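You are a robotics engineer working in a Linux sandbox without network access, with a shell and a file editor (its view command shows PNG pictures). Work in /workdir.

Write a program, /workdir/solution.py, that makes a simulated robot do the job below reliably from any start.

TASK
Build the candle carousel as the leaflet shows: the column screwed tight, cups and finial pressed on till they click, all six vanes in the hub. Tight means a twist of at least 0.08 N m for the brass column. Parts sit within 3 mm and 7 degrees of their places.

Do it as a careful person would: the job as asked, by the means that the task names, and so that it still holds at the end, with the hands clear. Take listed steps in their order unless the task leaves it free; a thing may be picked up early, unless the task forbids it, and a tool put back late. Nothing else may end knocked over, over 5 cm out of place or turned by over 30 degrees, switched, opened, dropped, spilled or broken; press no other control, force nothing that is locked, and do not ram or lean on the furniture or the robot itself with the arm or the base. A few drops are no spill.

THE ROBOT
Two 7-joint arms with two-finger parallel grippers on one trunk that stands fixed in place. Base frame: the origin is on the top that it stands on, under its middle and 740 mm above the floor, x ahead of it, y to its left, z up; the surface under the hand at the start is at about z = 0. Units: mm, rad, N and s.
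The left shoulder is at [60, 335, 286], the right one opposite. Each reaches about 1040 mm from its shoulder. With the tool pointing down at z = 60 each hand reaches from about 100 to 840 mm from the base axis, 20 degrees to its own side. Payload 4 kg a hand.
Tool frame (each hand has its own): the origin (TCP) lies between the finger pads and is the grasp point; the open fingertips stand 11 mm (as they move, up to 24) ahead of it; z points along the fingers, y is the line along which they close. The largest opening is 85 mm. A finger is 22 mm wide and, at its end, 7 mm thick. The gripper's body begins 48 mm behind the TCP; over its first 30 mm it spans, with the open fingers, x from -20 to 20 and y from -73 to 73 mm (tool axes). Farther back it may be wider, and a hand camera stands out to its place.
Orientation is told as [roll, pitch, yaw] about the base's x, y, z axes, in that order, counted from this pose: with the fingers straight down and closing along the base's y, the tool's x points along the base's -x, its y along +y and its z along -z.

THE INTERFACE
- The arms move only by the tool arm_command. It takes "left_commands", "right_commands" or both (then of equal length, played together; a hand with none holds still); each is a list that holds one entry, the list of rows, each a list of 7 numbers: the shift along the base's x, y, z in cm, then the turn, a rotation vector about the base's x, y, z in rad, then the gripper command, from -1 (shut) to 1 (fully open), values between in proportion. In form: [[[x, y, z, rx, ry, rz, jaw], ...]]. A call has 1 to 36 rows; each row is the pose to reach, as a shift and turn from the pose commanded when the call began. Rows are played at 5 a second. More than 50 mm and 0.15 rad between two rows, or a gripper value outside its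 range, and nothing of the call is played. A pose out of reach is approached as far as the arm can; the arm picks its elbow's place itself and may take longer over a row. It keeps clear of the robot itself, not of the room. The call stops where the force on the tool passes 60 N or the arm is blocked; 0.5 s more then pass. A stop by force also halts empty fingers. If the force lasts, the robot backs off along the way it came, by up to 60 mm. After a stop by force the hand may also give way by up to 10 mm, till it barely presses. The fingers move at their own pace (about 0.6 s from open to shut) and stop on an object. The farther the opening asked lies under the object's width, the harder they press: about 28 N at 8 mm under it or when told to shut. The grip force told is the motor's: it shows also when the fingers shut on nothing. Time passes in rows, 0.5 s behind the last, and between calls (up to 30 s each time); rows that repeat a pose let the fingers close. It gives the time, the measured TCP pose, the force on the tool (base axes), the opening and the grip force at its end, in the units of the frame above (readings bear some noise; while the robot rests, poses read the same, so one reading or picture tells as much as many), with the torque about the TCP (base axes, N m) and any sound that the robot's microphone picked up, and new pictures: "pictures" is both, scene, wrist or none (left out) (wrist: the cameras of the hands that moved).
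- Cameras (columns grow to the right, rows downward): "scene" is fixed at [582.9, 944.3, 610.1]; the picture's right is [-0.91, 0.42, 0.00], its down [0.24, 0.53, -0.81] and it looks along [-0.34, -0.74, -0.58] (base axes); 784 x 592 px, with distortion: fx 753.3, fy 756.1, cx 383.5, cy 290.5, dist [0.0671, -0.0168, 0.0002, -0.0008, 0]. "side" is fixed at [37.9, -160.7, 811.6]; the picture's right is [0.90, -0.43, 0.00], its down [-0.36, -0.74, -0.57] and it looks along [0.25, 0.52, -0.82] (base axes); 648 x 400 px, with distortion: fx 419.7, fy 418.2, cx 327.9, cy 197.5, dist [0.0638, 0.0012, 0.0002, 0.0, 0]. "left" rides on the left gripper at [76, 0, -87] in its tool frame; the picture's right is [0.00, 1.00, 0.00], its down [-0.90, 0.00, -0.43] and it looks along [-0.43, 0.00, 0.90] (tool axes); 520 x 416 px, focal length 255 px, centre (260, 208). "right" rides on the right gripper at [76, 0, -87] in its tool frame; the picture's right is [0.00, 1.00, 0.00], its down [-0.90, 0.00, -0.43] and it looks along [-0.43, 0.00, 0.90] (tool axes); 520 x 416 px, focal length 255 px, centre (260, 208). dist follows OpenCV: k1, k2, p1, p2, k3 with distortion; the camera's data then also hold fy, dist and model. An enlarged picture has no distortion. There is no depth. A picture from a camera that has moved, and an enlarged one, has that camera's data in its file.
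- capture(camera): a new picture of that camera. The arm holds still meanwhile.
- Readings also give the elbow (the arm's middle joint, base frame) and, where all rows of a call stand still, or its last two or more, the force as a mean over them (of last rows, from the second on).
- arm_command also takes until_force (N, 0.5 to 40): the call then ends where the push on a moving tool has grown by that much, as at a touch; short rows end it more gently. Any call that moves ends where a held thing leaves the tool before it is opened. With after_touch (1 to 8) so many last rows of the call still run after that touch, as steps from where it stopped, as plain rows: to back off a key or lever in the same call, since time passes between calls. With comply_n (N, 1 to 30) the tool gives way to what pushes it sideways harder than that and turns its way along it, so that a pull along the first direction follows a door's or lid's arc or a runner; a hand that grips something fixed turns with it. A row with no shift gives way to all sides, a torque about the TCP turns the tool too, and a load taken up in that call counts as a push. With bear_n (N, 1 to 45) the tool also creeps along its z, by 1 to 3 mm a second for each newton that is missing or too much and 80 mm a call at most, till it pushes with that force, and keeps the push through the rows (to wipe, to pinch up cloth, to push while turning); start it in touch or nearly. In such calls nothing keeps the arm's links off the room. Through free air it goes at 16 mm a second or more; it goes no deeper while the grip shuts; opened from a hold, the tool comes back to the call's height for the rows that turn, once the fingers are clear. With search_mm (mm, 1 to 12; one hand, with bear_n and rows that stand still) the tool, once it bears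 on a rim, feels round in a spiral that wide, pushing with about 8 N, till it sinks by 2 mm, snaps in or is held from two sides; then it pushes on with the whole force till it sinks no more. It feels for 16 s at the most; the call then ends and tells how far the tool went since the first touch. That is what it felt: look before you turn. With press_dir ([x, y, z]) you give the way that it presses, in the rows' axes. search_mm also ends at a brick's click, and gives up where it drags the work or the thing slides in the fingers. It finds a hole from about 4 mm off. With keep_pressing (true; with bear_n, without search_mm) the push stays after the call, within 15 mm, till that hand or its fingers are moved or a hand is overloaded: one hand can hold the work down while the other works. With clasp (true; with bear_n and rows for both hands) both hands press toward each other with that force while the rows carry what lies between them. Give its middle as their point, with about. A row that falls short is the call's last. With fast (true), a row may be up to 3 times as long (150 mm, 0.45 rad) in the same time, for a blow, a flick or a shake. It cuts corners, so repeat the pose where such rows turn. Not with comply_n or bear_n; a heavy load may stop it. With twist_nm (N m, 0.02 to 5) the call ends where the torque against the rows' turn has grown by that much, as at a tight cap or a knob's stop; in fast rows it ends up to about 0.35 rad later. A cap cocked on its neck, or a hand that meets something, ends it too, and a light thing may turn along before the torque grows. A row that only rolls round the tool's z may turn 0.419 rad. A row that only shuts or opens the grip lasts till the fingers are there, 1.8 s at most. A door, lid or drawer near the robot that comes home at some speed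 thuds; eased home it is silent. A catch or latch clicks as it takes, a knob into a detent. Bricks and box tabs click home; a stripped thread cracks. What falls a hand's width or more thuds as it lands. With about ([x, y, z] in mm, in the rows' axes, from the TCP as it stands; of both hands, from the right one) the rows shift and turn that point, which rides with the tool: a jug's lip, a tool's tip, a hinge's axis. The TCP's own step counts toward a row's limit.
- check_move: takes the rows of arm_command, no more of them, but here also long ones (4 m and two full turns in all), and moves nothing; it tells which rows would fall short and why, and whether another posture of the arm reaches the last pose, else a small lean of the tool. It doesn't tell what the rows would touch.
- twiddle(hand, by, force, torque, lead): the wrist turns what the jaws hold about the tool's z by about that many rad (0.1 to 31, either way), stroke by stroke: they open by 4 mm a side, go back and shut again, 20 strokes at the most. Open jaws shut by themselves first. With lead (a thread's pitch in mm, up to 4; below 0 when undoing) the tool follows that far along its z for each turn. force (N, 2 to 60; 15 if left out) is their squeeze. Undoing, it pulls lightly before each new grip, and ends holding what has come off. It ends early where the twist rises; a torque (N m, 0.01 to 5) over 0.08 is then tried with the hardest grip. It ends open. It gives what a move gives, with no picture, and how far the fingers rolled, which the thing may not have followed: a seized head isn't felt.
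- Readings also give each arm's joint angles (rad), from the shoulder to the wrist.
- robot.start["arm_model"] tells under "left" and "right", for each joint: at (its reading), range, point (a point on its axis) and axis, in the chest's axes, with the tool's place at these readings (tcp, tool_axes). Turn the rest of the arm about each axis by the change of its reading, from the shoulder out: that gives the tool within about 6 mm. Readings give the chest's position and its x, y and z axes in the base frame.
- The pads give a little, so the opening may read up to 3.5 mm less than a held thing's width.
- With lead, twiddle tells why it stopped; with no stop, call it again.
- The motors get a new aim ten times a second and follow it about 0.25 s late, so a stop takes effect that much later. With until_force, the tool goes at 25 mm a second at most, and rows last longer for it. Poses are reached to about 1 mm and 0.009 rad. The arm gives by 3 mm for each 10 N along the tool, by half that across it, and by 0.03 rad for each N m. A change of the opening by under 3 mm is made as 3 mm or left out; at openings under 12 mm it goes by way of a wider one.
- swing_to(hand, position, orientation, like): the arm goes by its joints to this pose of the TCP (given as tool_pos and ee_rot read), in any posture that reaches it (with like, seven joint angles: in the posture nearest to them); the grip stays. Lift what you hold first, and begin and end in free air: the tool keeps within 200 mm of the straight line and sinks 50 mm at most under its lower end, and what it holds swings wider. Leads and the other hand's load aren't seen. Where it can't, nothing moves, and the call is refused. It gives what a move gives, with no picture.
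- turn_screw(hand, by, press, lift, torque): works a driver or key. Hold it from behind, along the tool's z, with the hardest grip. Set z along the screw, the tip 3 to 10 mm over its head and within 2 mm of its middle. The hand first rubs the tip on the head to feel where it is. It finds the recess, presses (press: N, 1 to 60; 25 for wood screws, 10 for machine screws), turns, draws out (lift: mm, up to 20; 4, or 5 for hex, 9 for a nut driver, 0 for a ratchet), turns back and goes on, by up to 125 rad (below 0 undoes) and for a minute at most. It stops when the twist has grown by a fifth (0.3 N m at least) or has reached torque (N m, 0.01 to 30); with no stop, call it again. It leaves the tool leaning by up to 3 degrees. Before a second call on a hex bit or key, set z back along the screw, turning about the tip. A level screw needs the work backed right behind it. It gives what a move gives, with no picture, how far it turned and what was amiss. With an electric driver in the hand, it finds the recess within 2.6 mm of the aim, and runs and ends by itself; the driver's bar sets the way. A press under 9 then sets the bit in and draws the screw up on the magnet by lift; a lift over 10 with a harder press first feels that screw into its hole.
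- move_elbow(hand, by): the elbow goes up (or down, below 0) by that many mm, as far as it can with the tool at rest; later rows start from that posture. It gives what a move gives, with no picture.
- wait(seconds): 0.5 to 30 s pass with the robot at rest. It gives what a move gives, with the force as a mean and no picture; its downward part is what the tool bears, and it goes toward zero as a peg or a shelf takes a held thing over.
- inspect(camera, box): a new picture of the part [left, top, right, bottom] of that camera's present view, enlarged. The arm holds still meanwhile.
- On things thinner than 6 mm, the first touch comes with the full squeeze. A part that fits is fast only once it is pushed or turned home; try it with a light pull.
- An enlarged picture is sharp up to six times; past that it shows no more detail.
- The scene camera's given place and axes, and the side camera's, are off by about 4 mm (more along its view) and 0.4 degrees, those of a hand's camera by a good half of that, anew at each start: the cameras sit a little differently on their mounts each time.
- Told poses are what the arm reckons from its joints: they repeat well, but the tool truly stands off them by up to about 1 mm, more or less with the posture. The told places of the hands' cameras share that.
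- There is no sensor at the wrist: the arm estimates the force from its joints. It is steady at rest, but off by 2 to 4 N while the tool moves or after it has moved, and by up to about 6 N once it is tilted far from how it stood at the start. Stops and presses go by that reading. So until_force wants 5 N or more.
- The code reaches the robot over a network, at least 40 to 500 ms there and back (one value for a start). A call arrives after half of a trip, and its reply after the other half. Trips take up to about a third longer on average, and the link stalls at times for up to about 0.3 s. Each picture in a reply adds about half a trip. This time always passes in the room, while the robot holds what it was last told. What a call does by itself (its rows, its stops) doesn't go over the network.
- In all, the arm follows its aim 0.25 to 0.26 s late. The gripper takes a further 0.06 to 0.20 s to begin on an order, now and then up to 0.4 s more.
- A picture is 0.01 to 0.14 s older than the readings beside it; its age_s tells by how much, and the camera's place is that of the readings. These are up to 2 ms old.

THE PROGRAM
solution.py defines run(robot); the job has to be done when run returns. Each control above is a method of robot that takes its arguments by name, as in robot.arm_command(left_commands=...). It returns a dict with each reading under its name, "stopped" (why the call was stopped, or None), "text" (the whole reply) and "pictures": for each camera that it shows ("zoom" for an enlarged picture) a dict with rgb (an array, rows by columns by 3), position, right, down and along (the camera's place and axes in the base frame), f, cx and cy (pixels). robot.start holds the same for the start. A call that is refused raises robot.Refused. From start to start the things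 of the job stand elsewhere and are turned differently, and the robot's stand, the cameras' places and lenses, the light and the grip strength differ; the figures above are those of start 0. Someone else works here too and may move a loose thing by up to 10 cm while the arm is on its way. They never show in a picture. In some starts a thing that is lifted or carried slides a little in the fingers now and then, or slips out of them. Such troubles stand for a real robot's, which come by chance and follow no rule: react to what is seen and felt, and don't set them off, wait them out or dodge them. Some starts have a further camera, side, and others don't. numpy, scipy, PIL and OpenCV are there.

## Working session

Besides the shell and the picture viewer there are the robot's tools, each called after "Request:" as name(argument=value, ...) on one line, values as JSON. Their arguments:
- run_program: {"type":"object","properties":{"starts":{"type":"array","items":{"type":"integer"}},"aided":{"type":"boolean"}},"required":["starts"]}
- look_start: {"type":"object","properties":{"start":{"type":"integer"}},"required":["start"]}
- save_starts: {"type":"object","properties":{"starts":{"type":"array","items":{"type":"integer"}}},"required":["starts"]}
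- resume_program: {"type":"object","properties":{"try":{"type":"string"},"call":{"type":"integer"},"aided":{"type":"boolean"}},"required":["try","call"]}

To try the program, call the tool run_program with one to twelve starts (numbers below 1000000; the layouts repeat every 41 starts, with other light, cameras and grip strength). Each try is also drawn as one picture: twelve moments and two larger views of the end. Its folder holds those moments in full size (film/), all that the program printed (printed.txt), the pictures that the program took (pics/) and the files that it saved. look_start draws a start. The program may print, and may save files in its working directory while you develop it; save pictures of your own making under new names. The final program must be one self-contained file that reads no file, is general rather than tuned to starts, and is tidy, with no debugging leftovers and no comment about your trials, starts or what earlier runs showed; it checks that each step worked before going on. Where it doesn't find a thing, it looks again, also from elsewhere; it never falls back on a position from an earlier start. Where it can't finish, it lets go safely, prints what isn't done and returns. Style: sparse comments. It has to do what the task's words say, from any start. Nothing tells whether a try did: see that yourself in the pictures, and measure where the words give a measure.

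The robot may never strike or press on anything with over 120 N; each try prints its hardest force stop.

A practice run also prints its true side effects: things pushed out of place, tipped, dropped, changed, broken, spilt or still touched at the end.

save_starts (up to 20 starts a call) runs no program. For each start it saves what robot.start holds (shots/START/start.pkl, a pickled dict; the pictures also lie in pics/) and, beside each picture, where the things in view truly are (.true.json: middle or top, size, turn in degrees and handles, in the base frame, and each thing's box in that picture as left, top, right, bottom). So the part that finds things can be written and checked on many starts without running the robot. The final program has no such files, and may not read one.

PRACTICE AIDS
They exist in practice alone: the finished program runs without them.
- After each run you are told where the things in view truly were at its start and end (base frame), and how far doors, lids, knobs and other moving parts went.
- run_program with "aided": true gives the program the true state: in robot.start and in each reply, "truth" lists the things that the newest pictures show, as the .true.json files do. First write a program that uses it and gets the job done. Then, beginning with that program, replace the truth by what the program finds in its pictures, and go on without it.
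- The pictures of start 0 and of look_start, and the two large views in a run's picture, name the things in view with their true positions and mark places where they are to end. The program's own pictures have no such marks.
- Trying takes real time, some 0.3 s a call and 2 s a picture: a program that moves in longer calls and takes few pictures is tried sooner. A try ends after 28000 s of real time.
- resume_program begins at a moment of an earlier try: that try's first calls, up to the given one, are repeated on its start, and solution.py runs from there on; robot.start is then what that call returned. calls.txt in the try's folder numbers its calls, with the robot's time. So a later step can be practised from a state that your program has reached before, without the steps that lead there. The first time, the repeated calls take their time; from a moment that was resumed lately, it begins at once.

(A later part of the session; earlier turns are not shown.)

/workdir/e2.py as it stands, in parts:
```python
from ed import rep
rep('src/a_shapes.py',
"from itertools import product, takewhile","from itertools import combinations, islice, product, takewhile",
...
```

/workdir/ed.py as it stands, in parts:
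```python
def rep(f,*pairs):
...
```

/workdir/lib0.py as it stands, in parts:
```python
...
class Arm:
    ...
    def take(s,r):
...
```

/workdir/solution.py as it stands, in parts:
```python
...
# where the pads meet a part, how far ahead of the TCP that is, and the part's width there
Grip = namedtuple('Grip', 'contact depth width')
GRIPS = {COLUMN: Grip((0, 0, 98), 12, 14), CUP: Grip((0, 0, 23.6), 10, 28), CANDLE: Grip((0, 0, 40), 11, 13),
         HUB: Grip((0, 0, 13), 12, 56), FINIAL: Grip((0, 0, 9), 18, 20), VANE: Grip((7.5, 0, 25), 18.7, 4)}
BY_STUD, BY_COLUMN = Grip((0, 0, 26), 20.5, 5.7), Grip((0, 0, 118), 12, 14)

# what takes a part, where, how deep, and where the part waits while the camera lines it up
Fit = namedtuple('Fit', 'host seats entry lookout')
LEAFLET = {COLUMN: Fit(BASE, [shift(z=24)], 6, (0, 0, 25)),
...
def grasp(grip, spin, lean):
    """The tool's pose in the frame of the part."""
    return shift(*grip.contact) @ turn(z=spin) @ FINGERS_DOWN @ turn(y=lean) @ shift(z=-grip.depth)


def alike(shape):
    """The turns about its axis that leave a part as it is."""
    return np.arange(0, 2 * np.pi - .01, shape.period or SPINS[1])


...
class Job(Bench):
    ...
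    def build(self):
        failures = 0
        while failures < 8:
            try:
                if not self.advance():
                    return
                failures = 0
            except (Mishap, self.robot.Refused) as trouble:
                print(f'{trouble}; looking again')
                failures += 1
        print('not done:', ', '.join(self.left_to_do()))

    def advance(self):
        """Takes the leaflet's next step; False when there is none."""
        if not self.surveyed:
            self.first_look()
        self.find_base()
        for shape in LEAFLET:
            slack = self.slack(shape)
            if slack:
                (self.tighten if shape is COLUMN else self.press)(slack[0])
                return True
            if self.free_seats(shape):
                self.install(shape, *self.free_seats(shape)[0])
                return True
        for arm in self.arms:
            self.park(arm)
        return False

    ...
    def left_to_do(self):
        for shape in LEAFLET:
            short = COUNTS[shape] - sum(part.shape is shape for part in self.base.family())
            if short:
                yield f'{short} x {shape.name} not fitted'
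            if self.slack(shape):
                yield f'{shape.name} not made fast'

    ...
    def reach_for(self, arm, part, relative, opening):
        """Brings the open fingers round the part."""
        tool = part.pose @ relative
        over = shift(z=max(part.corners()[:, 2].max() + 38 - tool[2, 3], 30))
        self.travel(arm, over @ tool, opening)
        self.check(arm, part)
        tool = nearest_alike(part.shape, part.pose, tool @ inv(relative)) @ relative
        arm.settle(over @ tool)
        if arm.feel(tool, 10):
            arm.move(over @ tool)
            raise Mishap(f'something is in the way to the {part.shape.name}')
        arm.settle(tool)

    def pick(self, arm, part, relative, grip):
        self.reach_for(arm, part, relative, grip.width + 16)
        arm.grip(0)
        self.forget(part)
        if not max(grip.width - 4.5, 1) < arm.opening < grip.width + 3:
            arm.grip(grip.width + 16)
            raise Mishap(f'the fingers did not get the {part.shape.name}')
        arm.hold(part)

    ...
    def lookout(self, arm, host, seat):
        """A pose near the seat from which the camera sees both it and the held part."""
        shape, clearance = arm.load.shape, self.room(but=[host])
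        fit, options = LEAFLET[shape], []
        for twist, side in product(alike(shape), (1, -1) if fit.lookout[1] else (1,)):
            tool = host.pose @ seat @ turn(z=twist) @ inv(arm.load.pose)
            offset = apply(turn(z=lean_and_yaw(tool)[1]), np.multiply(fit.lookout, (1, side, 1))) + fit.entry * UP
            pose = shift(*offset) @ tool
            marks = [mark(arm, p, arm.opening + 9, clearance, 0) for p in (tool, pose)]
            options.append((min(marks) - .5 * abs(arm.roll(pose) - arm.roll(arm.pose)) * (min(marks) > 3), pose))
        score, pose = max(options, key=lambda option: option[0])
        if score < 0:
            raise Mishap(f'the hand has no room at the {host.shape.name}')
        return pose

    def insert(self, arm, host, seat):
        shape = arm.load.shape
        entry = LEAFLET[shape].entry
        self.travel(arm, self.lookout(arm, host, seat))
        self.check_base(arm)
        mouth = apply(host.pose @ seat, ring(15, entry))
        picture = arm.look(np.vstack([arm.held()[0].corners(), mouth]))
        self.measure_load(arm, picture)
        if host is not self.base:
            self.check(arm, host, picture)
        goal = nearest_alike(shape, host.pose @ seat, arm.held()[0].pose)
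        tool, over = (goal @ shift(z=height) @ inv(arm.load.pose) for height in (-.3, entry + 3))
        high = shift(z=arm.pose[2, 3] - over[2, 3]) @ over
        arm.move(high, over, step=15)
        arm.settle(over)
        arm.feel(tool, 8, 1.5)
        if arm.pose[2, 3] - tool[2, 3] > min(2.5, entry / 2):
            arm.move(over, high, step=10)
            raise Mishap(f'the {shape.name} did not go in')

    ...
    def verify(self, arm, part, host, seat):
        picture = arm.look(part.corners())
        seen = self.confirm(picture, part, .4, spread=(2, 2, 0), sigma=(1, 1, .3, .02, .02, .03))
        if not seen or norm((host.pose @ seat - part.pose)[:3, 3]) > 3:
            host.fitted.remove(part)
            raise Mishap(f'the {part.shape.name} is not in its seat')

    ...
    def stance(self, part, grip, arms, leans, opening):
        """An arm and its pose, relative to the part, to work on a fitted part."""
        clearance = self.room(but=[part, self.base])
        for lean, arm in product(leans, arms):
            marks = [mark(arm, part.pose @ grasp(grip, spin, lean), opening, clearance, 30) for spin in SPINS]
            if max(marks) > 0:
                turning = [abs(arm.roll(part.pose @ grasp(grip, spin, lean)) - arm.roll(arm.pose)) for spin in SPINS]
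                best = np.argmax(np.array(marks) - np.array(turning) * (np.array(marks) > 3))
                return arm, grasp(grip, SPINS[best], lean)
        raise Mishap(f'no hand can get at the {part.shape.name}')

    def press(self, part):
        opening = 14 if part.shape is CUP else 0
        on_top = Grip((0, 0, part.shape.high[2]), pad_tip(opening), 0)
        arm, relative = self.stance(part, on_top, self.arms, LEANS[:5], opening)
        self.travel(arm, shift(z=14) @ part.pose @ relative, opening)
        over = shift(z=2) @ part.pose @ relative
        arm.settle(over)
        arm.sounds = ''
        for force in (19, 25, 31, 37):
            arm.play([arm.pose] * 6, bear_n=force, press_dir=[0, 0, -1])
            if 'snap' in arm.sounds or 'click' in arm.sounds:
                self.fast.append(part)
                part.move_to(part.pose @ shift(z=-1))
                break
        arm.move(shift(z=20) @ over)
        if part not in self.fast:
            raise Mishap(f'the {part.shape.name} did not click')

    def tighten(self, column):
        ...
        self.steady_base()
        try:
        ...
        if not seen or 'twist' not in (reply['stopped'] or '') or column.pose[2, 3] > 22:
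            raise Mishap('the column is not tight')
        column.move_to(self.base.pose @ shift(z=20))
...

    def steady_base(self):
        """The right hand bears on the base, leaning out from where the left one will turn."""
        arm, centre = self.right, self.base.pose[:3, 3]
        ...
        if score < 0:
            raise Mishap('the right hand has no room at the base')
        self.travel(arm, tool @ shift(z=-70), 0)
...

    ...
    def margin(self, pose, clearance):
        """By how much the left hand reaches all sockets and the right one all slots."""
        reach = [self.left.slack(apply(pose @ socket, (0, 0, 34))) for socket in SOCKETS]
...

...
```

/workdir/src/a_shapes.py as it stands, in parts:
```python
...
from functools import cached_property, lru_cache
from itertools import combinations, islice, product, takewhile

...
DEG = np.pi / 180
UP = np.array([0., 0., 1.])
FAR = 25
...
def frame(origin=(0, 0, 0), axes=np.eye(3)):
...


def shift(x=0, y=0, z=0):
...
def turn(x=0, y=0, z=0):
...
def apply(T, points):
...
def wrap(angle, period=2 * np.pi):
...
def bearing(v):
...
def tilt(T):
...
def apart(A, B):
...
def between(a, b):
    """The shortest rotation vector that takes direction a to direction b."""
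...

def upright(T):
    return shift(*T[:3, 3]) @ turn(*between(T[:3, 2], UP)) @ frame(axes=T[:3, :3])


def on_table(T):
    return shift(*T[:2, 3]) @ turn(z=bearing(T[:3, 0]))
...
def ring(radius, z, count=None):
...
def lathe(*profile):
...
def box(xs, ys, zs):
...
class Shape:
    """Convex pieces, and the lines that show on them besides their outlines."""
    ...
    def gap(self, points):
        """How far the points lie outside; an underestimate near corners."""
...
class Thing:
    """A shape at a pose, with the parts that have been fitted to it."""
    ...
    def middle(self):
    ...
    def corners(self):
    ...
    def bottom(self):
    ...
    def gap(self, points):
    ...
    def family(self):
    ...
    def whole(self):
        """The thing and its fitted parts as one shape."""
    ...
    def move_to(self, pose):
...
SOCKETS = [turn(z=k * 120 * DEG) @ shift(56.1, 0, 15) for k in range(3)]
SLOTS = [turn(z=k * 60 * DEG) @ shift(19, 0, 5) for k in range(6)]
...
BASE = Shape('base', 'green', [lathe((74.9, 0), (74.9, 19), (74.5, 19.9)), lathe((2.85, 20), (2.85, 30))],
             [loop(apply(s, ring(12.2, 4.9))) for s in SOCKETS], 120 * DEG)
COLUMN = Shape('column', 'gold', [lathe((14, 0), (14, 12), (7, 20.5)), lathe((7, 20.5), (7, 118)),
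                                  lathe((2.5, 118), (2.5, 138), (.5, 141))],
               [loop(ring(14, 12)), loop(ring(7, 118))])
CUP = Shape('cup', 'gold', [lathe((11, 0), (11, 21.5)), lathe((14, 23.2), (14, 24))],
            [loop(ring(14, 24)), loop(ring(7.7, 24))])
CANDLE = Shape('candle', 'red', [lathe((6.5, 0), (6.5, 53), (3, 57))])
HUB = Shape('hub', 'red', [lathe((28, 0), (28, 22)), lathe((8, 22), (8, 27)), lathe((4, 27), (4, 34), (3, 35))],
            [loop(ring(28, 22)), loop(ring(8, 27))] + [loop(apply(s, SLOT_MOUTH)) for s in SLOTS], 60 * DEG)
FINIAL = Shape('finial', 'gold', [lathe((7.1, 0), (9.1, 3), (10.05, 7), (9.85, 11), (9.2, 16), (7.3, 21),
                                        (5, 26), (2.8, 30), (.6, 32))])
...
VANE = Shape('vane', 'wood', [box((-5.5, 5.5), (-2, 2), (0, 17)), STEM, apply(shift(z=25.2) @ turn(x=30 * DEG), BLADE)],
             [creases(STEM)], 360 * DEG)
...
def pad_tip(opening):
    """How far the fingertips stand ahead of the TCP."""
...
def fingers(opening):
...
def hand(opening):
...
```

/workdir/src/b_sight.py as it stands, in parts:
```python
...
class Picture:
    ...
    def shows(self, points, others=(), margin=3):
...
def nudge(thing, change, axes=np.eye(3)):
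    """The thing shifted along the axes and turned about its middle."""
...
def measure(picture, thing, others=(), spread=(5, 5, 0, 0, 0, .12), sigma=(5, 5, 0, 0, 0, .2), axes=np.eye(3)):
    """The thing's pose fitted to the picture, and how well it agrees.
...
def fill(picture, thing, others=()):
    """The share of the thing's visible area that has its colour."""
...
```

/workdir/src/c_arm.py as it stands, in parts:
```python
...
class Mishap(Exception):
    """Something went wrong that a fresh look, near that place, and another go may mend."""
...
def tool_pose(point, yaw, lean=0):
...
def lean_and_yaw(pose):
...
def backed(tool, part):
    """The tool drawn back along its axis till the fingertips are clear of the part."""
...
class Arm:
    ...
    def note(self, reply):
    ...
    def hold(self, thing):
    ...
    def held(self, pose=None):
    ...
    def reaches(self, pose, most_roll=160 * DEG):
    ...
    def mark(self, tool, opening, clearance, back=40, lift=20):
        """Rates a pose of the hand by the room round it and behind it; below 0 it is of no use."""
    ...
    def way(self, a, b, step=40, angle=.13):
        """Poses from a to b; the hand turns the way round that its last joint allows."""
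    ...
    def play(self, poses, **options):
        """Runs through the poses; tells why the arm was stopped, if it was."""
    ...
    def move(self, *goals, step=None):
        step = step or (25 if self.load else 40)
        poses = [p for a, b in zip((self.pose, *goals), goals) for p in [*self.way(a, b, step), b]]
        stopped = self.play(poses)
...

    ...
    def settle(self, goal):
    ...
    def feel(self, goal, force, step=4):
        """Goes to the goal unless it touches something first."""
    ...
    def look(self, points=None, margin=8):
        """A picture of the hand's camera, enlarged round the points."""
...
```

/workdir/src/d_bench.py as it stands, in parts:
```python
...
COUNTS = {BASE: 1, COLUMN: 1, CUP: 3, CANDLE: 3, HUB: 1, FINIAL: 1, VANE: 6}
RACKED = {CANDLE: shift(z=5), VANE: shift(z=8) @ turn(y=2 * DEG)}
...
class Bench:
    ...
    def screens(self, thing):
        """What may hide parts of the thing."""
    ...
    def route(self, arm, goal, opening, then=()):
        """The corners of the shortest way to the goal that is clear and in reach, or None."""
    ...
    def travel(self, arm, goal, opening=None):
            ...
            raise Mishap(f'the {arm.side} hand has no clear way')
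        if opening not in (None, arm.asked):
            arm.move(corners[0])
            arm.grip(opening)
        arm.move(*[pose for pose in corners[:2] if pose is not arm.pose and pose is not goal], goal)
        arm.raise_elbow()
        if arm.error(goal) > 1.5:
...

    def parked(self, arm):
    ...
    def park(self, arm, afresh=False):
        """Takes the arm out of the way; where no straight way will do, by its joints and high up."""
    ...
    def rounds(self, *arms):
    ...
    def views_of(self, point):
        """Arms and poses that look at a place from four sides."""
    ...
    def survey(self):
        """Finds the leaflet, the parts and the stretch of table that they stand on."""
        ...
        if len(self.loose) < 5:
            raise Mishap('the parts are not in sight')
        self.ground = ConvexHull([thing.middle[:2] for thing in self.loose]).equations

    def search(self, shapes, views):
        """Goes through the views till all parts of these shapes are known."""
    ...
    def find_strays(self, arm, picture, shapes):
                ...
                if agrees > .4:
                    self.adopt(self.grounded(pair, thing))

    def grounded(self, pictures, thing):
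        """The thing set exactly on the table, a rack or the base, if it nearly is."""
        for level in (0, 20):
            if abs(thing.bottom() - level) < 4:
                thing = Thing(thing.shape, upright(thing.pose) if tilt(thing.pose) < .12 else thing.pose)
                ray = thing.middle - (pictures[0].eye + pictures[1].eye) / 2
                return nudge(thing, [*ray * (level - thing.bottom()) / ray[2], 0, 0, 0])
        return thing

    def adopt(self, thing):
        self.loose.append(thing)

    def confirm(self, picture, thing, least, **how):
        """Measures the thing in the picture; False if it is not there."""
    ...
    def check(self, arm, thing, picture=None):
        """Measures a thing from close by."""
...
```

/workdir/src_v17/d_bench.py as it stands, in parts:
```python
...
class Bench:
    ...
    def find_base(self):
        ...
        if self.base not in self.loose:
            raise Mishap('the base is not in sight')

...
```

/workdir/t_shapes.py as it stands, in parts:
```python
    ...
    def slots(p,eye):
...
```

```bash
cd /workdir; cat > e3.py <<'EOF'
from ed import rep
rep('src/d_bench.py',
"self.adopt(self.grounded(pair, thing))","self.adopt(thing, (pair[0].eye + pair[1].eye) / 2)",
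'''    def grounded(self, pictures, thing):
        """The thing set exactly on the table, a rack or the base, if it nearly is."""
        for level in (0, 20):
            if abs(thing.bottom() - level) < 4:
                thing = Thing(thing.shape, upright(thing.pose) if tilt(thing.pose) < .12 else thing.pose)
                ray = thing.middle - (pictures[0].eye + pictures[1].eye) / 2
                return nudge(thing, [*ray * (level - thing.bottom()) / ray[2], 0, 0, 0])
        return thing

    def adopt(self, thing):
        self.loose.append(thing)
''','''    def adopt(self, thing, eye):
        """Notes a stray part, set exactly on the table, a rack or the base if it nearly is."""
        for level in (0, 20):
            if abs(thing.bottom() - level) < 4:
                if tilt(thing.pose) < .12:
                    thing = nudge(thing, [0, 0, 0, *between(thing.pose[:3, 2], UP)])
                ray = thing.middle - eye
                thing = nudge(thing, [*ray * (level - thing.bottom()) / ray[2], 0, 0, 0])
        self.loose.append(thing)
''',
"""        if opening not in (None, arm.asked):
            arm.move(corners[0])
            arm.grip(opening)
        arm.move(*[pose for pose in corners[:2] if pose is not arm.pose and pose is not goal], goal)
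""","""        if opening not in (None, arm.asked):
            arm.move(corners.pop(0))
            arm.grip(opening)
        arm.move(*corners)
""")
rep('src/c_arm.py',
"poses = [p for a, b in zip((self.pose, *goals), goals) for p in [*self.way(a, b, step), b]]",
"poses = [p for a, b in zip((self.pose, *goals), goals) if a is not b for p in [*self.way(a, b, step), b]]")
rep('src/a_shapes.py',"from itertools import combinations, islice, product, takewhile","from itertools import chain, islice, product, takewhile",
'''def upright(T):
    return shift(*T[:3, 3]) @ turn(*between(T[:3, 2], UP)) @ frame(axes=T[:3, :3])


''','')
EOF
python e3.py
cat > src/e_job.py <<'EOF'


# ---------------------------------------------------------------- taking parts up and setting them down

# where the pads meet a part, how far ahead of the TCP that is, and the part's width there
Grip = namedtuple('Grip', 'contact depth width')
GRIPS = {COLUMN: Grip((0, 0, 98), 12, 14), CUP: Grip((0, 0, 23.6), 10, 28), CANDLE: Grip((0, 0, 40), 11, 13),
         HUB: Grip((0, 0, 13), 12, 56), FINIAL: Grip((0, 0, 9), 18, 20), VANE: Grip((7.5, 0, 25), 18.7, 4)}
BY_STUD, BY_COLUMN = Grip((0, 0, 26), 20.5, 5.7), Grip((0, 0, 118), 12, 14)

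# how to right a fallen part: its grips, its up when it rests handily, and from how far off it still tips to that
Rest = namedtuple('Rest', 'grips up tipping')
RESTS = {BASE: Rest([], UP, 3 * DEG), COLUMN: Rest([Grip((0, 0, 50), 12, 14)], UP, 3 * DEG),
         CUP: Rest([GRIPS[CUP], Grip((0, 0, 7), 18, 22)], UP, 15 * DEG),
         CANDLE: Rest([Grip((0, 0, 30), 12, 13)], UP, 3 * DEG), HUB: Rest([GRIPS[HUB]], UP, 55 * DEG),
         FINIAL: Rest([Grip((0, 0, 10), 18, 20)], UP, 3 * DEG),
         VANE: Rest([Grip((0, 0, 5), 16, 11)], np.array([-.25, -.6, .76]), 48 * DEG)}

Plan = namedtuple('Plan', 'score arm grasp choice goal')
SPINS = np.arange(36) * 10 * DEG
LEANS = np.array([0, -10, 10, -20, 20, -30, 30]) * DEG


def grasp(grip, spin, lean):
    """The tool's pose in the frame of the part."""
    return tool_pose(grip.contact, spin, lean) @ shift(z=-grip.depth)


def low_grasp(grip, part, yaw, lean):
    """The tool's pose at a lying part, with the pads' low corners just above what it lies on."""
    contact, tip = apply(part.pose, grip.contact), pad_tip(grip.width)
    height, sin, cos = contact[2] - part.bottom() - 1.2, abs(np.sin(lean)) + 1e-6, np.cos(lean)
    deep = min(tip - grip.depth, height / (sin + cos))
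    aside = max(0, 11 - (height - deep * cos) / sin)
    return tool_pose(contact, yaw, lean) @ shift(np.sign(lean) * aside, 0, deep - tip) if deep > .5 else None


def righting_lean(load, up=None):
    """The lean of the hand at which its load stands as it should rest."""
    up = load.pose[:3, :3] @ (RESTS[load.shape].up if up is None else up)
    return np.arctan2(up[0], -up[2])


def alike(shape):
    """The turns about its axis that leave a part as it is."""
    return np.arange(0, 2 * np.pi - .01, shape.period or SPINS[1])


def nearest_alike(shape, seat, pose):
    spin = bearing((inv(seat) @ pose)[:3, 0])
    return seat @ turn(z=spin - (wrap(spin, shape.period) if shape.period else 0))


class Handler(Bench):
    def plans(self, part, grip, goals, hosts=()):
        """Arms, grasps of the part and its poses at a goal; little lean and much room come first."""
        here, there = self.room(but=part.family()), self.room(but=[*hosts, *part.family()])
        spins = (18, 0) if part.shape is VANE else range(36)
        twists = [0] if part is self.base else np.round(alike(part.shape) / SPINS[1]).astype(int)
        pool = []
        for lean, arm in product(LEANS, self.arms):
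            takes = {s: arm.mark(part.pose @ grasp(grip, SPINS[s], lean), grip.width + 16, here) for s in spins}
            for choice, goal in enumerate(goals):
                put = lru_cache(None)(lambda s: arm.mark(goal @ grasp(grip, SPINS[s], lean), grip.width + 8, there))
                pairs = [(sorted([takes[s], put((s + k) % 36)]), s, k) for s in spins if takes[s] > 0 for k in twists]
                pairs = [(low + .1 * high, s, k) for (low, high), s, k in pairs if low > 0]
                if pairs:
                    room, spin, twist = max(pairs)
                    score = room - 8 * abs(lean) - .5 * choice - self.parked(arm)
                    pool.append(Plan(score, arm, grasp(grip, SPINS[spin], lean), choice, goal @ turn(z=SPINS[twist])))
            pool.sort(key=lambda plan: plan.score)
            while arm is self.arms[-1] and pool and (pool[-1].score > 1 or lean == LEANS[-1]):
                yield pool.pop()

    def plan(self, part, grip, goals, hosts=()):
        """The best plan whose two ends the arm can get to, or None."""
        for plan in islice(self.plans(part, grip, goals, hosts), 10):
            if all(self.gets_to(plan.arm, Thing(part.shape, pose), pose @ plan.grasp, grip.width + 8)
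                   for pose in (part.pose, plan.goal)):
                return plan

    def gets_to(self, arm, part, tool, opening):
        return self.route(arm, backed(tool, part), opening, [tool]) is not None

    def reach_for(self, arm, part, relative, opening):
        """Brings the open fingers round the part."""
        self.travel(arm, backed(part.pose @ relative, part), opening)
        before = part.pose
        self.check(arm, part)
        tool = nearest_alike(part.shape, part.pose, before) @ relative
        arm.settle(backed(tool, part))
        if arm.feel(tool, 10):
            arm.move(backed(tool, part))
            raise Mishap(f'something is in the way to the {part.shape.name}')
        arm.settle(tool)

    def pick(self, arm, part, relative, grip, slack=16):
        self.reach_for(arm, part, relative, grip.width + slack)
        if Thing(fingers(round(grip.width)), arm.pose).bottom() < 2.5:
            arm.feel(shift(z=-3.5) @ arm.pose, 5, .7)
            arm.move(shift(z=.8 + pad_tip(grip.width) - pad_tip(arm.opening)) @ arm.pose)
        arm.grip(0)
        self.loose.remove(part)
        if not max(grip.width - 4.5, 1) < arm.opening < grip.width + 3:
            arm.grip(grip.width + slack)
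            arm.move(backed(arm.pose, part))
            raise Mishap(f'the fingers did not get the {part.shape.name}', part.middle)
        arm.hold(part)
        arm.move(shift(z=4 if part is self.base else 20) @ arm.pose, step=10)

    def let_go(self, arm):
        """Opens the fingers and draws them back from what they held."""
        part = arm.held()[0]
        arm.grip(min(arm.opening + 9, 85))
        arm.move(backed(arm.pose, part), step=15)
        return part

    def set_down(self, arm, tool, height):
        self.travel(arm, shift(z=height) @ tool)
        arm.feel(shift(z=-.3) @ tool, 8, 1.5)
        return self.let_go(arm)

    def takes(self, part):
        """Arms, grips, poses of the hand and loads for righting a part; those that right it most come first."""
        clearance, skin, found = self.room(but=[part]), part.skin(), []
        if part.shape is VANE:
            yaws = bearing(part.pose[:3, 0]) + SPINS[[9, 27]]
        else:
            yaws = bearing(part.pose[:3, 2]) + SPINS[::3 if abs(part.pose[2, 2]) > .98 else 18]
        for grip, yaw, lean in product(RESTS[part.shape].grips, yaws, np.arange(-30, 53, 7.5) * DEG):
            tool = low_grasp(grip, part, yaw, lean)
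            if tool is None or any(Thing(hand(round(grip.width + more)), tool).gap(skin) < 0 for more in (3, 12)):
                continue
            load = Thing(part.shape, inv(tool) @ part.pose)
            if part.shape is VANE:
                pivot = apply(load.pose, grip.contact)
                square = between(load.pose[:3, 0], np.array([0, np.sign(load.pose[1, 0]), 0]))
                load.pose = shift(*pivot) @ turn(*square) @ shift(*-pivot) @ load.pose
            short = max(0, abs(righting_lean(load)) - 45 * DEG - RESTS[part.shape].tipping / 2)
            for arm in self.arms:
                room = arm.mark(tool, grip.width + 12, clearance)
                if room > 0:
                    found.append((min(room, 6) - 30 * short - 3 * abs(lean), arm, grip, tool, load))
        return [take[1:] for take in sorted(found, key=lambda take: -take[0])]

    def free_spot(self, arm, load, opening, near, wanted=lambda part: True):
        """A pose of the hand that stands its load on the table, or lays it there if it would not stand; or None."""
        clearance, need = self.room(), righting_lean(load)
        most = np.clip(need, -45 * DEG, 45 * DEG)
        leans = [most] if abs(need - most) <= RESTS[load.shape].tipping else [need] * int(abs(need) < 56 * DEG)
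        spots = box(range(0, 700, 35), range(0, 700, 35))if False else np.array(list(product(range(0, 700, 35), repeat=2)))
        spots = spots[(spots @ self.ground[:, :2].T + self.ground[:, 2]).max(1) < 0]
        spots = sorted(spots, key=lambda spot: norm(spot - near[:2]))
        for lean in *leans, wrap(righting_lean(load, UP) + np.pi / 2, np.pi):
            options = []
            for spot, yaw in product(spots, SPINS[::3]):
                tool = tool_pose((0, 0, 0), yaw, lean)
                part = Thing(load.shape, tool @ load.pose)
                place = shift(*spot - part.middle[:2], -min(part.bottom(), Thing(hand(round(opening)), tool).bottom() - 1.5))
                tool, part = place @ tool, Thing(load.shape, place @ part.pose)
                if arm.reaches(tool, 130 * DEG) and clearance(part) >= FAR and arm.mark(tool, opening + 9, clearance) > 9:
                    options.append((tool, part))
                    if len(options) % 3 == 1 and wanted(part) and self.gets_to(arm, part, tool, opening + 9):
                        return tool
                    if len(options) > 120:
                        break

    def put_aside(self, arm):
        tool = self.free_spot(arm, arm.load, arm.opening, arm.pose[:3, 3])
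        if tool is None:
            raise Mishap(f'there is no free spot for the {arm.load.shape.name}')
        self.hint = self.set_down(arm, tool, 15).middle

    def relay(self, part, goals, hosts):
        """Rights a part, or turns it some way toward that, and sets it where a hand can go on with it."""
        shape, rest = part.shape, RESTS[part.shape]

        def handy(put):
            tipping = between(put.pose[:3, :3] @ rest.up, UP)
            if norm(tipping) > rest.tipping + 8 * DEG:
                return any(abs(righting_lean(load)) < 47 * DEG + rest.tipping for *_, load in self.takes(put))
            put = nudge(put, [0, 0, 0, *tipping])
            return any(plan.score > 1 for plan in
                       self.plans(nudge(put, [0, 0, -put.bottom(), 0, 0, 0]), GRIPS[shape], goals, hosts))

        for arm, grip, tool, load in self.takes(part)[:12]:
            if self.gets_to(arm, part, tool, grip.width + 12):
                spot = self.free_spot(arm, load, grip.width, part.middle, handy)
                if spot is not None:
                    self.pick(arm, part, inv(part.pose) @ tool, grip, 12)
                    arm.load = load
                    self.hint = self.set_down(arm, spot, 15).middle
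                    return
        raise Mishap(f'no hand can take the {shape.name}')


# ---------------------------------------------------------------- the job

# what takes a part, where, how deep, and where the part waits while the camera lines it up
Fit = namedtuple('Fit', 'host seats entry lookout')
LEAFLET = {COLUMN: Fit(BASE, [shift(z=24)], 6, (0, 0, 25)),
           CUP: Fit(BASE, [socket @ shift(z=1) for socket in SOCKETS], 4, (0, 0, 45)),
           CANDLE: Fit(CUP, [shift(z=8)], 16, (0, 0, 35)),
           HUB: Fit(COLUMN, [shift(z=119.5)], 21.5, (28, 0, 14)),
           FINIAL: Fit(HUB, [shift(z=28)], 7, (0, 0, 30)),
           VANE: Fit(HUB, SLOTS, 17, (0, 32, 25))}

TURNING_HAND = Shape('hand', None, [lathe((25, 24), (42, -20), (72, -60)), lathe((100, -80), (100, -175), (55, -330))])


class Job(Handler):
    def __init__(self, robot):
        super().__init__(robot)
        self.robot, self.fast, self.target = robot, [], None

    def build(self):
        failures = 0
        for _ in range(70):
            try:
                if not self.advance():
                    break
                failures = 0
            except (Mishap, self.robot.Refused) as trouble:
                print(trouble)
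                near = getattr(trouble, 'near', None)
                self.hint = self.hint if near is None else near
                failures += 3 if 'not in sight' in str(trouble) else 1
                if failures > 7:
                    break
        self.withdraw()
        undone = list(self.left_to_do())
        print('not done: ' + ', '.join(undone) if undone else 'the carousel is built')

    def advance(self):
        """Takes the leaflet's next step; False when there is none."""
        if self.ground is None:
            self.survey()
        for arm in self.arms:
            if arm.load and (not self.target or arm.misses > 2):
                self.target = None
                self.put_aside(arm)
        if self.hint is not None:
            self.search(COUNTS, chain(self.views_of(self.hint), self.rounds(*self.arms)))
            self.hint = None
        if self.base not in self.loose:
            raise Mishap('the base is not in sight', self.base.middle)
        for shape in LEAFLET:
            if self.slack(shape):
                (self.tighten if shape is COLUMN else self.press)(self.slack(shape)[0])
                return True
            if self.free_seats(shape):
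                self.install(shape)
                return True
        self.look_over()
        return False

    def withdraw(self):
        for arm in self.arms:
            try:
                if arm.load:
                    self.put_aside(arm)
                self.park(arm)
            except (Mishap, self.robot.Refused) as trouble:
                print(trouble)

    def free_seats(self, shape):
        fit = LEAFLET[shape]
        return [(host, seat) for host in self.base.family() if host.shape is fit.host for seat in fit.seats
                if all(norm((host.pose @ seat - part.pose)[:3, 3]) > 9 for part in host.fitted)]

    def slack(self, shape):
        return [part for part in self.base.family()
                if part.shape is shape and shape in (COLUMN, CUP, FINIAL) and part not in self.fast]

    def left_to_do(self):
        for shape in LEAFLET:
            short = COUNTS[shape] - sum(part.shape is shape for part in self.base.family())
            if short:
                yield f'{short} x {shape.name} not fitted'
            if self.slack(shape):
                yield f'{shape.name} not made fast'

    def adopt(self, thing, eye):
        for host, seat in self.free_seats(thing.shape):
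            goal = nearest_alike(thing.shape, host.pose @ seat, thing.pose)
            if abs(goal - thing.pose)[:3, 3].max() < 3 and tilt(inv(goal) @ thing.pose) < .15:
                host.fitted.append(Thing(thing.shape, goal))
                return
        super().adopt(thing, eye)

    def look_over(self):
        """Makes sure that the parts which only stand in their seats are still there."""
        for arm, pose in islice(self.views_of(self.base.middle), 1):
            self.travel(arm, pose, 85)
            picture = arm.look(self.base.whole().corners())
            self.check(arm, self.base, picture)
            for host in self.base.family():
                for part in [part for part in host.fitted if part.shape in RACKED]:
                    others = self.screens(part)
                    if picture.shows(part.skin(), others).mean() > .4 and fill(picture, part, others) < .2:
                        self.unseat(part, 'has left its seat')

    def unseat(self, part, why):
        next(host for host in self.base.family() if part in host.fitted).fitted.remove(part)
        raise Mishap(f'the {part.shape.name} {why}', part.middle)

    # ------------------------------------------------------------ fitting

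    def install(self, shape):
        arm = next((arm for arm in self.arms if arm.load), None) or self.fetch(shape)
        if arm:
            host, seat = self.target
            arm.misses += 1
            self.insert(arm, host, seat)
            part = self.let_go(arm)
            host.fitted.append(part)
            self.verify(arm, part, host.pose @ seat)

    def fetch(self, shape):
        """Takes up a loose part of that kind and chooses its seat; None if the part first had to be turned."""
        self.target = None
        if shape in (CUP, CANDLE, HUB) and self.margin(self.base.pose, self.room(self.base.family())) < 0:
            self.shift_base()
        seats = self.free_seats(shape)
        host, seat = seats[0]
        parts = sorted((part for part in self.loose if part.shape is shape), key=lambda part: apart(part.pose, host.pose))
        if not parts:
            raise Mishap(f'a {shape.name} is not in sight', self.base.middle)
        if shape is VANE:
            # The hemmed-in vanes go first, while they have the choice of slots; the hub is kept in balance.
            parts.sort(key=lambda part: min(apart(part.pose, post.pose) for post in self.fixtures))
            weight = sum(part.middle - host.middle for part in host.fitted)
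            seats.sort(key=lambda pair: np.round((host.pose @ pair[1])[:2, 0] @ weight[:2] / 20))
        elif shape is HUB:
            away = bearing(host.pose[:3, 3] - self.right.shoulder)
            seats = [(host, seat @ turn(z=away + 30 * DEG - bearing(host.pose[:3, 0])))]
        else:
            seats = seats[:1]
        goals = [host.pose @ seat for host, seat in seats]
        for part in parts:
            plan = self.plan(part, GRIPS[shape], goals, [host])
            if plan:
                self.pick(plan.arm, part, plan.grasp, GRIPS[shape])
                self.target = seats[plan.choice]
                return plan.arm
        self.relay(parts[0], goals, [host])

    def lookout(self, arm, host, seat):
        """A pose near the seat from which the camera sees both it and the held part."""
        shape, clearance = arm.load.shape, self.room(but=[host])
        fit, options = LEAFLET[shape], []
        for twist, side in product(alike(shape), (1, -1) if fit.lookout[1] else (1,)):
            tool = host.pose @ seat @ turn(z=twist) @ inv(arm.load.pose)
            offset = apply(turn(z=lean_and_yaw(tool)[1]), np.multiply(fit.lookout, (1, side, 1))) + fit.entry * UP
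            pose = shift(*offset) @ tool
            room = min(arm.mark(p, arm.opening + 9, clearance, 0, 0) for p in (tool, pose))
            options.append((room - .5 * abs(arm.roll(pose) - arm.roll(arm.pose)) * (room > 3), pose))
        score, pose = max(options, key=lambda option: option[0])
        if score < -1.5:
            raise Mishap(f'the hand has no room at the {host.shape.name}')
        return pose

    def insert(self, arm, host, seat):
        shape = arm.load.shape
        entry = LEAFLET[shape].entry
        self.travel(arm, self.lookout(arm, host, seat))
        self.check(arm, self.base)
        picture = arm.look(np.vstack([arm.held()[0].corners(), apply(host.pose @ seat, ring(15, entry))]), 12)
        self.measure_load(arm, picture)
        if host is not self.base:
            self.check(arm, host, picture)
        goal = nearest_alike(shape, host.pose @ seat, arm.held()[0].pose)
        tool, over = (goal @ shift(z=height) @ inv(arm.load.pose) for height in (-.3, entry + 3))
        high = shift(z=max(8, arm.pose[2, 3] - over[2, 3])) @ over
        arm.move(high, step=15)
        if not arm.feel(over, 10):
            for offset in (0, 0, 0), *ring(1.6, 0, 6):
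                arm.settle(shift(*offset) @ over)
                arm.feel(shift(*offset) @ tool, 8, 1.5)
                if arm.pose[2, 3] - tool[2, 3] < min(2.5, entry / 2):
                    return
                arm.move(shift(*offset) @ over, step=10)
        arm.move(high, step=10)
        raise Mishap(f'the {shape.name} did not go in')

    def measure_load(self, arm, picture):
        """Finds how the part lies in the fingers, where it may have slid."""
        part, axes = arm.held()[0], arm.pose[:3, :3]
        picture.cover.pop()
        firm = measure(picture, part, (), (1, 1, 0, 0, 0, 0), (.5, .5, .5, .01, .01, .02), axes)
        slid = measure(picture, part, (), (7, 0, 10, 0, .35, 0), (3, .5, 3, .01, .2, .02), axes)
        pose, agrees = slid if slid[1] > firm[1] + .1 else firm
        if agrees > .4:
            arm.load.pose = inv(arm.pose) @ pose
        picture.cover += arm.held()

    def verify(self, arm, part, seat):
        picture = arm.look(part.corners())
        sag = 1.5 if part.shape is VANE else .3
        seen = self.confirm(picture, part, .4, spread=(2, 2, 0, 0, 0, 0), sigma=(1, 1, sag, .03, .03, .03))
        if not seen or norm((seat - part.pose)[:3, 3]) > 3.5:
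            self.unseat(part, 'is not in its seat')
        if part.shape is not VANE:
            part.move_to(nearest_alike(part.shape, seat, part.pose))

    # ------------------------------------------------------------ making fast

    def stance(self, part, grip, arms, leans, opening):
        """An arm and its pose, relative to the part, to work on a fitted part."""
        clearance = self.room(but=[part, self.base])
        for lean, arm in product(leans, sorted(arms, key=self.parked)):
            tools = [part.pose @ grasp(grip, spin, lean) for spin in SPINS]
            marks = np.array([arm.mark(tool, opening, clearance, 30) for tool in tools])
            turning = np.array([abs(arm.roll(tool) - arm.roll(arm.pose)) for tool in tools])
            if marks.max() > 0:
                return arm, grasp(grip, SPINS[np.argmax(marks - turning * (marks > 3) / 2)], lean)
        raise Mishap(f'no hand can get at the {part.shape.name}')

    def press(self, part):
        opening = 14 if part.shape is CUP else 0
        on_top = Grip((0, 0, part.shape.high[2]), pad_tip(opening), 0)
        arm, relative = self.stance(part, on_top, self.arms, LEANS[:5], opening)
        self.travel(arm, shift(z=14) @ part.pose @ relative, opening)
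        over = shift(z=2) @ part.pose @ relative
        arm.settle(over)
        arm.sounds = ''
        for force in (19, 25, 31, 37):
            arm.play([arm.pose] * 6, bear_n=force, press_dir=[0, 0, -1])
            if 'snap' in arm.sounds or 'click' in arm.sounds:
                self.fast.append(part)
                part.move_to(part.pose @ shift(z=-1))
                break
        arm.move(shift(z=20) @ over)
        if part not in self.fast:
            self.unseat(part, 'did not click')

    def tighten(self, column):
        arm, relative = self.stance(column, GRIPS[COLUMN], [self.left], [0], 30)
        self.steady_base()
        try:
            self.reach_for(arm, column, relative, 30)
            for _ in range(4):
                reply = arm.note(self.robot.twiddle(hand=arm.side, by=31, lead=1, torque=.13))
                if reply['stopped']:
                    break
            arm.grip(30)
            arm.move(shift(z=70) @ arm.pose)
            column.move_to(self.base.pose @ shift(z=22))
            seen = self.confirm(arm.look(column.corners()), column, .4, spread=(2, 2, 3, 0, 0, 0), sigma=(1, 1, 3, 0, 0, 0))
        finally:
            self.park(arm)
            self.right.pressing = False
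            self.right.move(shift(z=8) @ self.right.pose, self.right.pose @ shift(z=-70), step=20)
        if not seen or 'twist' not in (reply['stopped'] or '') or column.pose[2, 3] > 22:
            raise Mishap('the column is not tight')
        column.move_to(self.base.pose @ shift(z=20))
        self.fast.append(column)

    def steady_base(self):
        """The right hand bears on the base, leaning out from where the left one will turn."""
        arm, centre = self.right, self.base.pose[:3, 3]
        clearance = self.room(but=[self.base], extra=[Thing(TURNING_HAND, tool_pose(centre + 130 * UP, 0))])
        options = []
        for aside, lean, roll in product(range(-45, 46, 15), (32, 40), (-35, 0, 35)):
            tool = (shift(*centre) @ turn(z=bearing(centre - arm.shoulder) + aside * DEG)
                    @ grasp(Grip((-62, 0, 24), pad_tip(0), 0), 0, -lean * DEG) @ turn(z=roll * DEG))
            if all(norm(apply(tool, (0, 0, 24)) - (self.base.pose @ socket)[:3, 3]) > 28 for socket in SOCKETS):
                room = arm.mark(tool, 0, clearance, 70)
                options.append((room - (abs(aside) + lean + abs(roll) / 2) / 50 * (room > 3), tool))
        score, tool = max(options, key=lambda option: option[0])
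        if score < 0:
            raise Mishap('the right hand has no room at the base')
        self.travel(arm, tool @ shift(z=-70), 0)
        arm.move(shift(z=5) @ tool, step=20)
        arm.feel(shift(z=-4) @ tool, 6, 1)
        arm.play([arm.pose] * 8, bear_n=15, keep_pressing=True, press_dir=[0, 0, -1])
        arm.pressing = True

    # ------------------------------------------------------------ the base's place

    def margin(self, pose, clearance):
        """By how much the left hand reaches all sockets and the right one all slots."""
        reach = [self.left.slack(apply(pose @ socket, (0, 0, 34))) for socket in SOCKETS]
        reach.append(self.right.slack(apply(pose, (0, 0, 225))) - 26)
        return min(reach) if min(reach) < -30 else min(*reach, clearance(Thing(BASE, pose)) - 5)

    def shift_base(self):
        base, clearance = self.base, self.room(self.base.family())
        places = [shift(x, y) @ turn(z=bearing(base.pose[:3, 0]) + spin * DEG)
                  for x, y, spin in product(range(280, 440, 8), range(200, 330, 8), range(-60, 60, 10))]
        goal = max(places, key=lambda pose: min(self.margin(pose, clearance), 8) - apart(pose, base.pose) / 100)
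        if apart(goal, base.pose) < 10 and self.margin(goal, clearance) < self.margin(base.pose, clearance) + 4:
            return
        plan = self.plan(base, BY_COLUMN, [goal])
        if plan:
            self.pick(plan.arm, base, plan.grasp, BY_COLUMN)
            base.move_to(on_table(self.set_down(plan.arm, plan.goal @ inv(plan.arm.load.pose), 4).pose))
            self.loose.append(base)
            self.check(plan.arm, base)


def run(robot):
    Job(robot).build()
EOF
cat > e4.py <<'EOF'
from ed import rep
rep('src/e_job.py',"box(range(0, 700, 35), range(0, 700, 35))if False else ","",
"BY_STUD, BY_COLUMN = Grip((0, 0, 26), 20.5, 5.7), Grip((0, 0, 118), 12, 14)","BY_COLUMN = Grip((0, 0, 118), 12, 14)")
EOF
python e4.py; grep -h -e SHIFT -e 'PICK.*base' -e 'load' runs/017_start*/log.txt | cut -c1-130 | grep -v vane | head -50
```

```text
[40 47s]   load column 0.67 moved [-0.4 -0.2  0.1] at [272.7 262.6 125.4] err [-1.3  0.6 -0.6] tilt 0.2/0 yaw -12/-137.0 op 14.0
[73 224s] SHIFT_BASE
[73 224s] PICK left base [273.9 265.1   0. ] lean 0 yaw 138
[105 276s]   load cup 0.77 moved [-0.5 -0.   0.1] at [303.7 309.4  77.6] err [-0.3 -0.6  0.6] tilt 0.6/0 yaw 87/-49.0 op 26.8
[140 333s]   load cup 0.70 moved [-0.4 -0.7 -0. ] at [283.4 213.3  77.5] err [0.4 0.3 0.5] tilt 0.0/0 yaw -153/94.0 op 26.8
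[171 379s]   load cup 0.75 moved [-0.  -0.5 -0.2] at [374.7 244.6  77. ] err [-1.3 -0.4 -0. ] tilt 0.6/1 yaw -13/-165.0 op 26.8
[198 422s]   load candle 0.63 moved [-1.1  0.3  0.1] at [301.4 310.3 106. ] err [0.4 0.3 0. ] tilt 0.5/0 yaw -53/172.0 op 12.8
[222 459s]   load candle 0.63 moved [-0.2  0.4  0.1] at [283.  213.8 105.8] err [-0.  -0.2 -0.2] tilt 0.6/1 yaw 7/-128.0 op 12.8
[245 495s]   load candle 0.61 moved [-0.5 -0.2  0. ] at [375.5 243.7 105.1] err [-0.5 -0.3  0.1] tilt 0.4/1 yaw 127/-8.0 op 12.8
[266 528s]   load hub 0.77 moved [ 0.1  0.  -0.2] at [292.4 256.3 192.4] err [-0.6 -0.7  0.4] tilt 0.3/0 yaw -24/-144.0 op 56.0
[286 558s]   load finial 0.74 moved [-0.6 -0.4  0.1] at [320.5 256.3 220.7] err [ 0.5  0.3 -0.3] tilt 0.7/1 yaw -34/-155.0 op 20.0
[43 48s]   load column 0.65 moved [ 0.  -0.1 -0. ] at [303.9 216.9 125.9] err [-1.1 -0.1 -0.1] tilt 0.4/0 yaw -14/-163.0 op 13.6
[79 226s] SHIFT_BASE
[79 226s] PICK left base [303.5 219.3   0. ] lean 0 yaw 136
[116 282s]   load cup 0.68 moved [-0.1  0.1 -0.2] at [267.3 183.   77.5] err [0.3 1.  0.5] tilt 0.6/0 yaw -154/51.0 op 26.9
[147 325s]   load cup 0.80 moved [-0.4  0.1 -0. ] at [363.9 193.9  77.1] err [-1.1 -0.1  0.1] tilt 0.4/1 yaw -35/-176.0 op 27.6
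[177 371s]   load cup 0.77 moved [ 0.2  0.  -0.1] at [307.2 271.8  77.6] err [ 0.2 -1.2  0.6] tilt 0.2/0 yaw 116/-4.0 op 27.3
[207 415s]   load candle 0.68 moved [-1.1  0.3  0.1] at [266.6 180.5 105.8] err [-1.4 -0.5 -0.2] tilt 0.1/1 yaw -4/-139.0 op 12.9
[227 444s]   load candle 0.65 moved [-0.5  0.2  0.1] at [364.9 191.9 104.8] err [-0.1 -1.1 -0.2] tilt 1.3/1 yaw 115/-20.0 op 12.9
[251 477s]   load candle 0.64 moved [-0.   0.1  0. ] at [307.2 271.9 104.5] err [-0.8 -0.1 -0.5] tilt 0.3/1 yaw -64/161.0 op 12.9
[276 508s]   load hub 0.77 moved [-0.2 -0.  -0.2] at [285.4 223.9 192.5] err [-0.6 -0.1  0.5] tilt 0.3/0 yaw -25/-145.0 op 56.0
[299 540s]   load finial 0.73 moved [-0.1  0.2  0.1] at [314.7 215.7 220.9] err [-0.3 -0.3 -0.1] tilt 0.4/0 yaw -65/126.0 op 19.6
[37 50s]   load column 0.52 moved [-0.3  1.1 -0. ] at [254.1 256.4 126. ] err [-0.9 -0.6  0. ] tilt 0.2/1 yaw -18/-129.0 op 13.6
[68 233s] SHIFT_BASE
[68 233s] PICK left base [252.1 256.1  -0. ] lean 0 yaw 132
[104 292s]   load cup 0.74 moved [-0.5  1.  -0.2] at [306.8 301.3  77.2] err [ 0.8 -0.7  0.2] tilt 0.3/0 yaw 83/-19.0 op 27.2
[136 347s]   load cup 0.68 moved [-0.8  0.7 -0. ] at [277.7 211.2  77.5] err [-0.3  1.2  0.5] tilt 0.3/0 yaw -157/73.0 op 27.2
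[170 402s]   load cup 0.77 moved [-0.2  1.4 -0.3] at [370.  231.3  77.6] err [-1.  -1.7  0.6] tilt 0.7/0 yaw 23/-122.0 op 26.9
[199 452s]   load candle 0.69 moved [-0.8  0.9 -0. ] at [302.9 302.2 104.7] err [-1.1 -0.8 -0.3] tilt 0.7/1 yaw -57/168.0 op 12.9
[224 492s]   load candle 0.74 moved [-0.4  1.1 -0. ] at [276.3 207.1 105.5] err [-0.7 -0.9 -0.5] tilt 0.3/1 yaw 3/-132.0 op 12.9
[249 534s]   load candle 0.72 moved [-0.8  1.   0. ] at [373.9 232.  105.9] err [-1.1  0.  -0.1] tilt 0.6/1 yaw -177/48.0 op 12.9
[276 580s]   load hub 0.66 moved [-0.2  0.6 -0.5] at [289.8 255.1 192.8] err [-1.2 -0.9  0.8] tilt 0.5/0 yaw -84/156.0 op 55.1
[309 621s]   load finial 0.69 moved [-0.2  1.2 -0.1] at [319.8 245.7 220.9] err [-1.2 -1.3 -0.1] tilt 0.7/2 yaw -64/128.0 op 19.7
[46 54s]   load column 0.63 moved [-0.1 -0.2 -0. ] at [303.8 280.7 125.7] err [-0.2 -0.3 -0.3] tilt 0.4/0 yaw -21/-139.0 op 13.5
[77 229s] SHIFT_BASE
[77 229s] PICK left base [305.  281.1  -0. ] lean 0 yaw 149
[110 279s]   load cup 0.75 moved [-0.1  0.4 -0.1] at [379.3 227.8  77.3] err [-0.7 -0.2  0.3] tilt 0.4/0 yaw -31/-157.0 op 26.8
[146 333s]   load cup 0.78 moved [-1.4  0.7 -0.1] at [319.1 301.7  77.4] err [ 0.1 -1.3  0.4] tilt 0.3/1 yaw 89/-46.0 op 27.6
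[178 387s]   load cup 0.66 moved [-1.3  0.6  0.1] at [283.7 213.2  76.9] err [ 0.7  1.2 -0.1] tilt 0.4/1 yaw -161/45.0 op 27.6
[204 432s]   load candle 0.63 moved [-1.   0.1  0. ] at [381.  229.5 105.6] err [1.  0.5 0.6] tilt 0.3/1 yaw 179/44.0 op 12.7
[231 477s]   load candle 0.59 moved [-0.3  0.3 -0.1] at [317.3 304.7 105.2] err [-0.7 -0.3  0.2] tilt 0.8/0 yaw -121/104.0 op 12.7
[250 509s]   load candle 0.55 moved [-0.1  0.2  0.1] at [282.7 212.  105.3] err [-0.3 -0.   0.3] tilt 0.8/1 yaw -1/-136.0 op 12.7
[274 546s]   load hub 0.77 moved [-0.2  0.1 -0.3] at [303.2 264.  192.9] err [-0.8 -0.   0.9] tilt 0.5/0 yaw -85/155.0 op 55.1
[313 593s]   load finial 0.67 moved [-0.3 -0.3  0.2] at [327.8 247.3 220.5] err [-0.2  0.3 -0.5] tilt 0.3/0 yaw -65/-172.0 op 19.5
[324 607s]   load finial 0.67 moved [-0.  -0.   0.1] at [328.2 248.2 220.2] err [ 0.2  0.2 -0.8] tilt 0.7/1 yaw -65/-172.0 op 19.5
```

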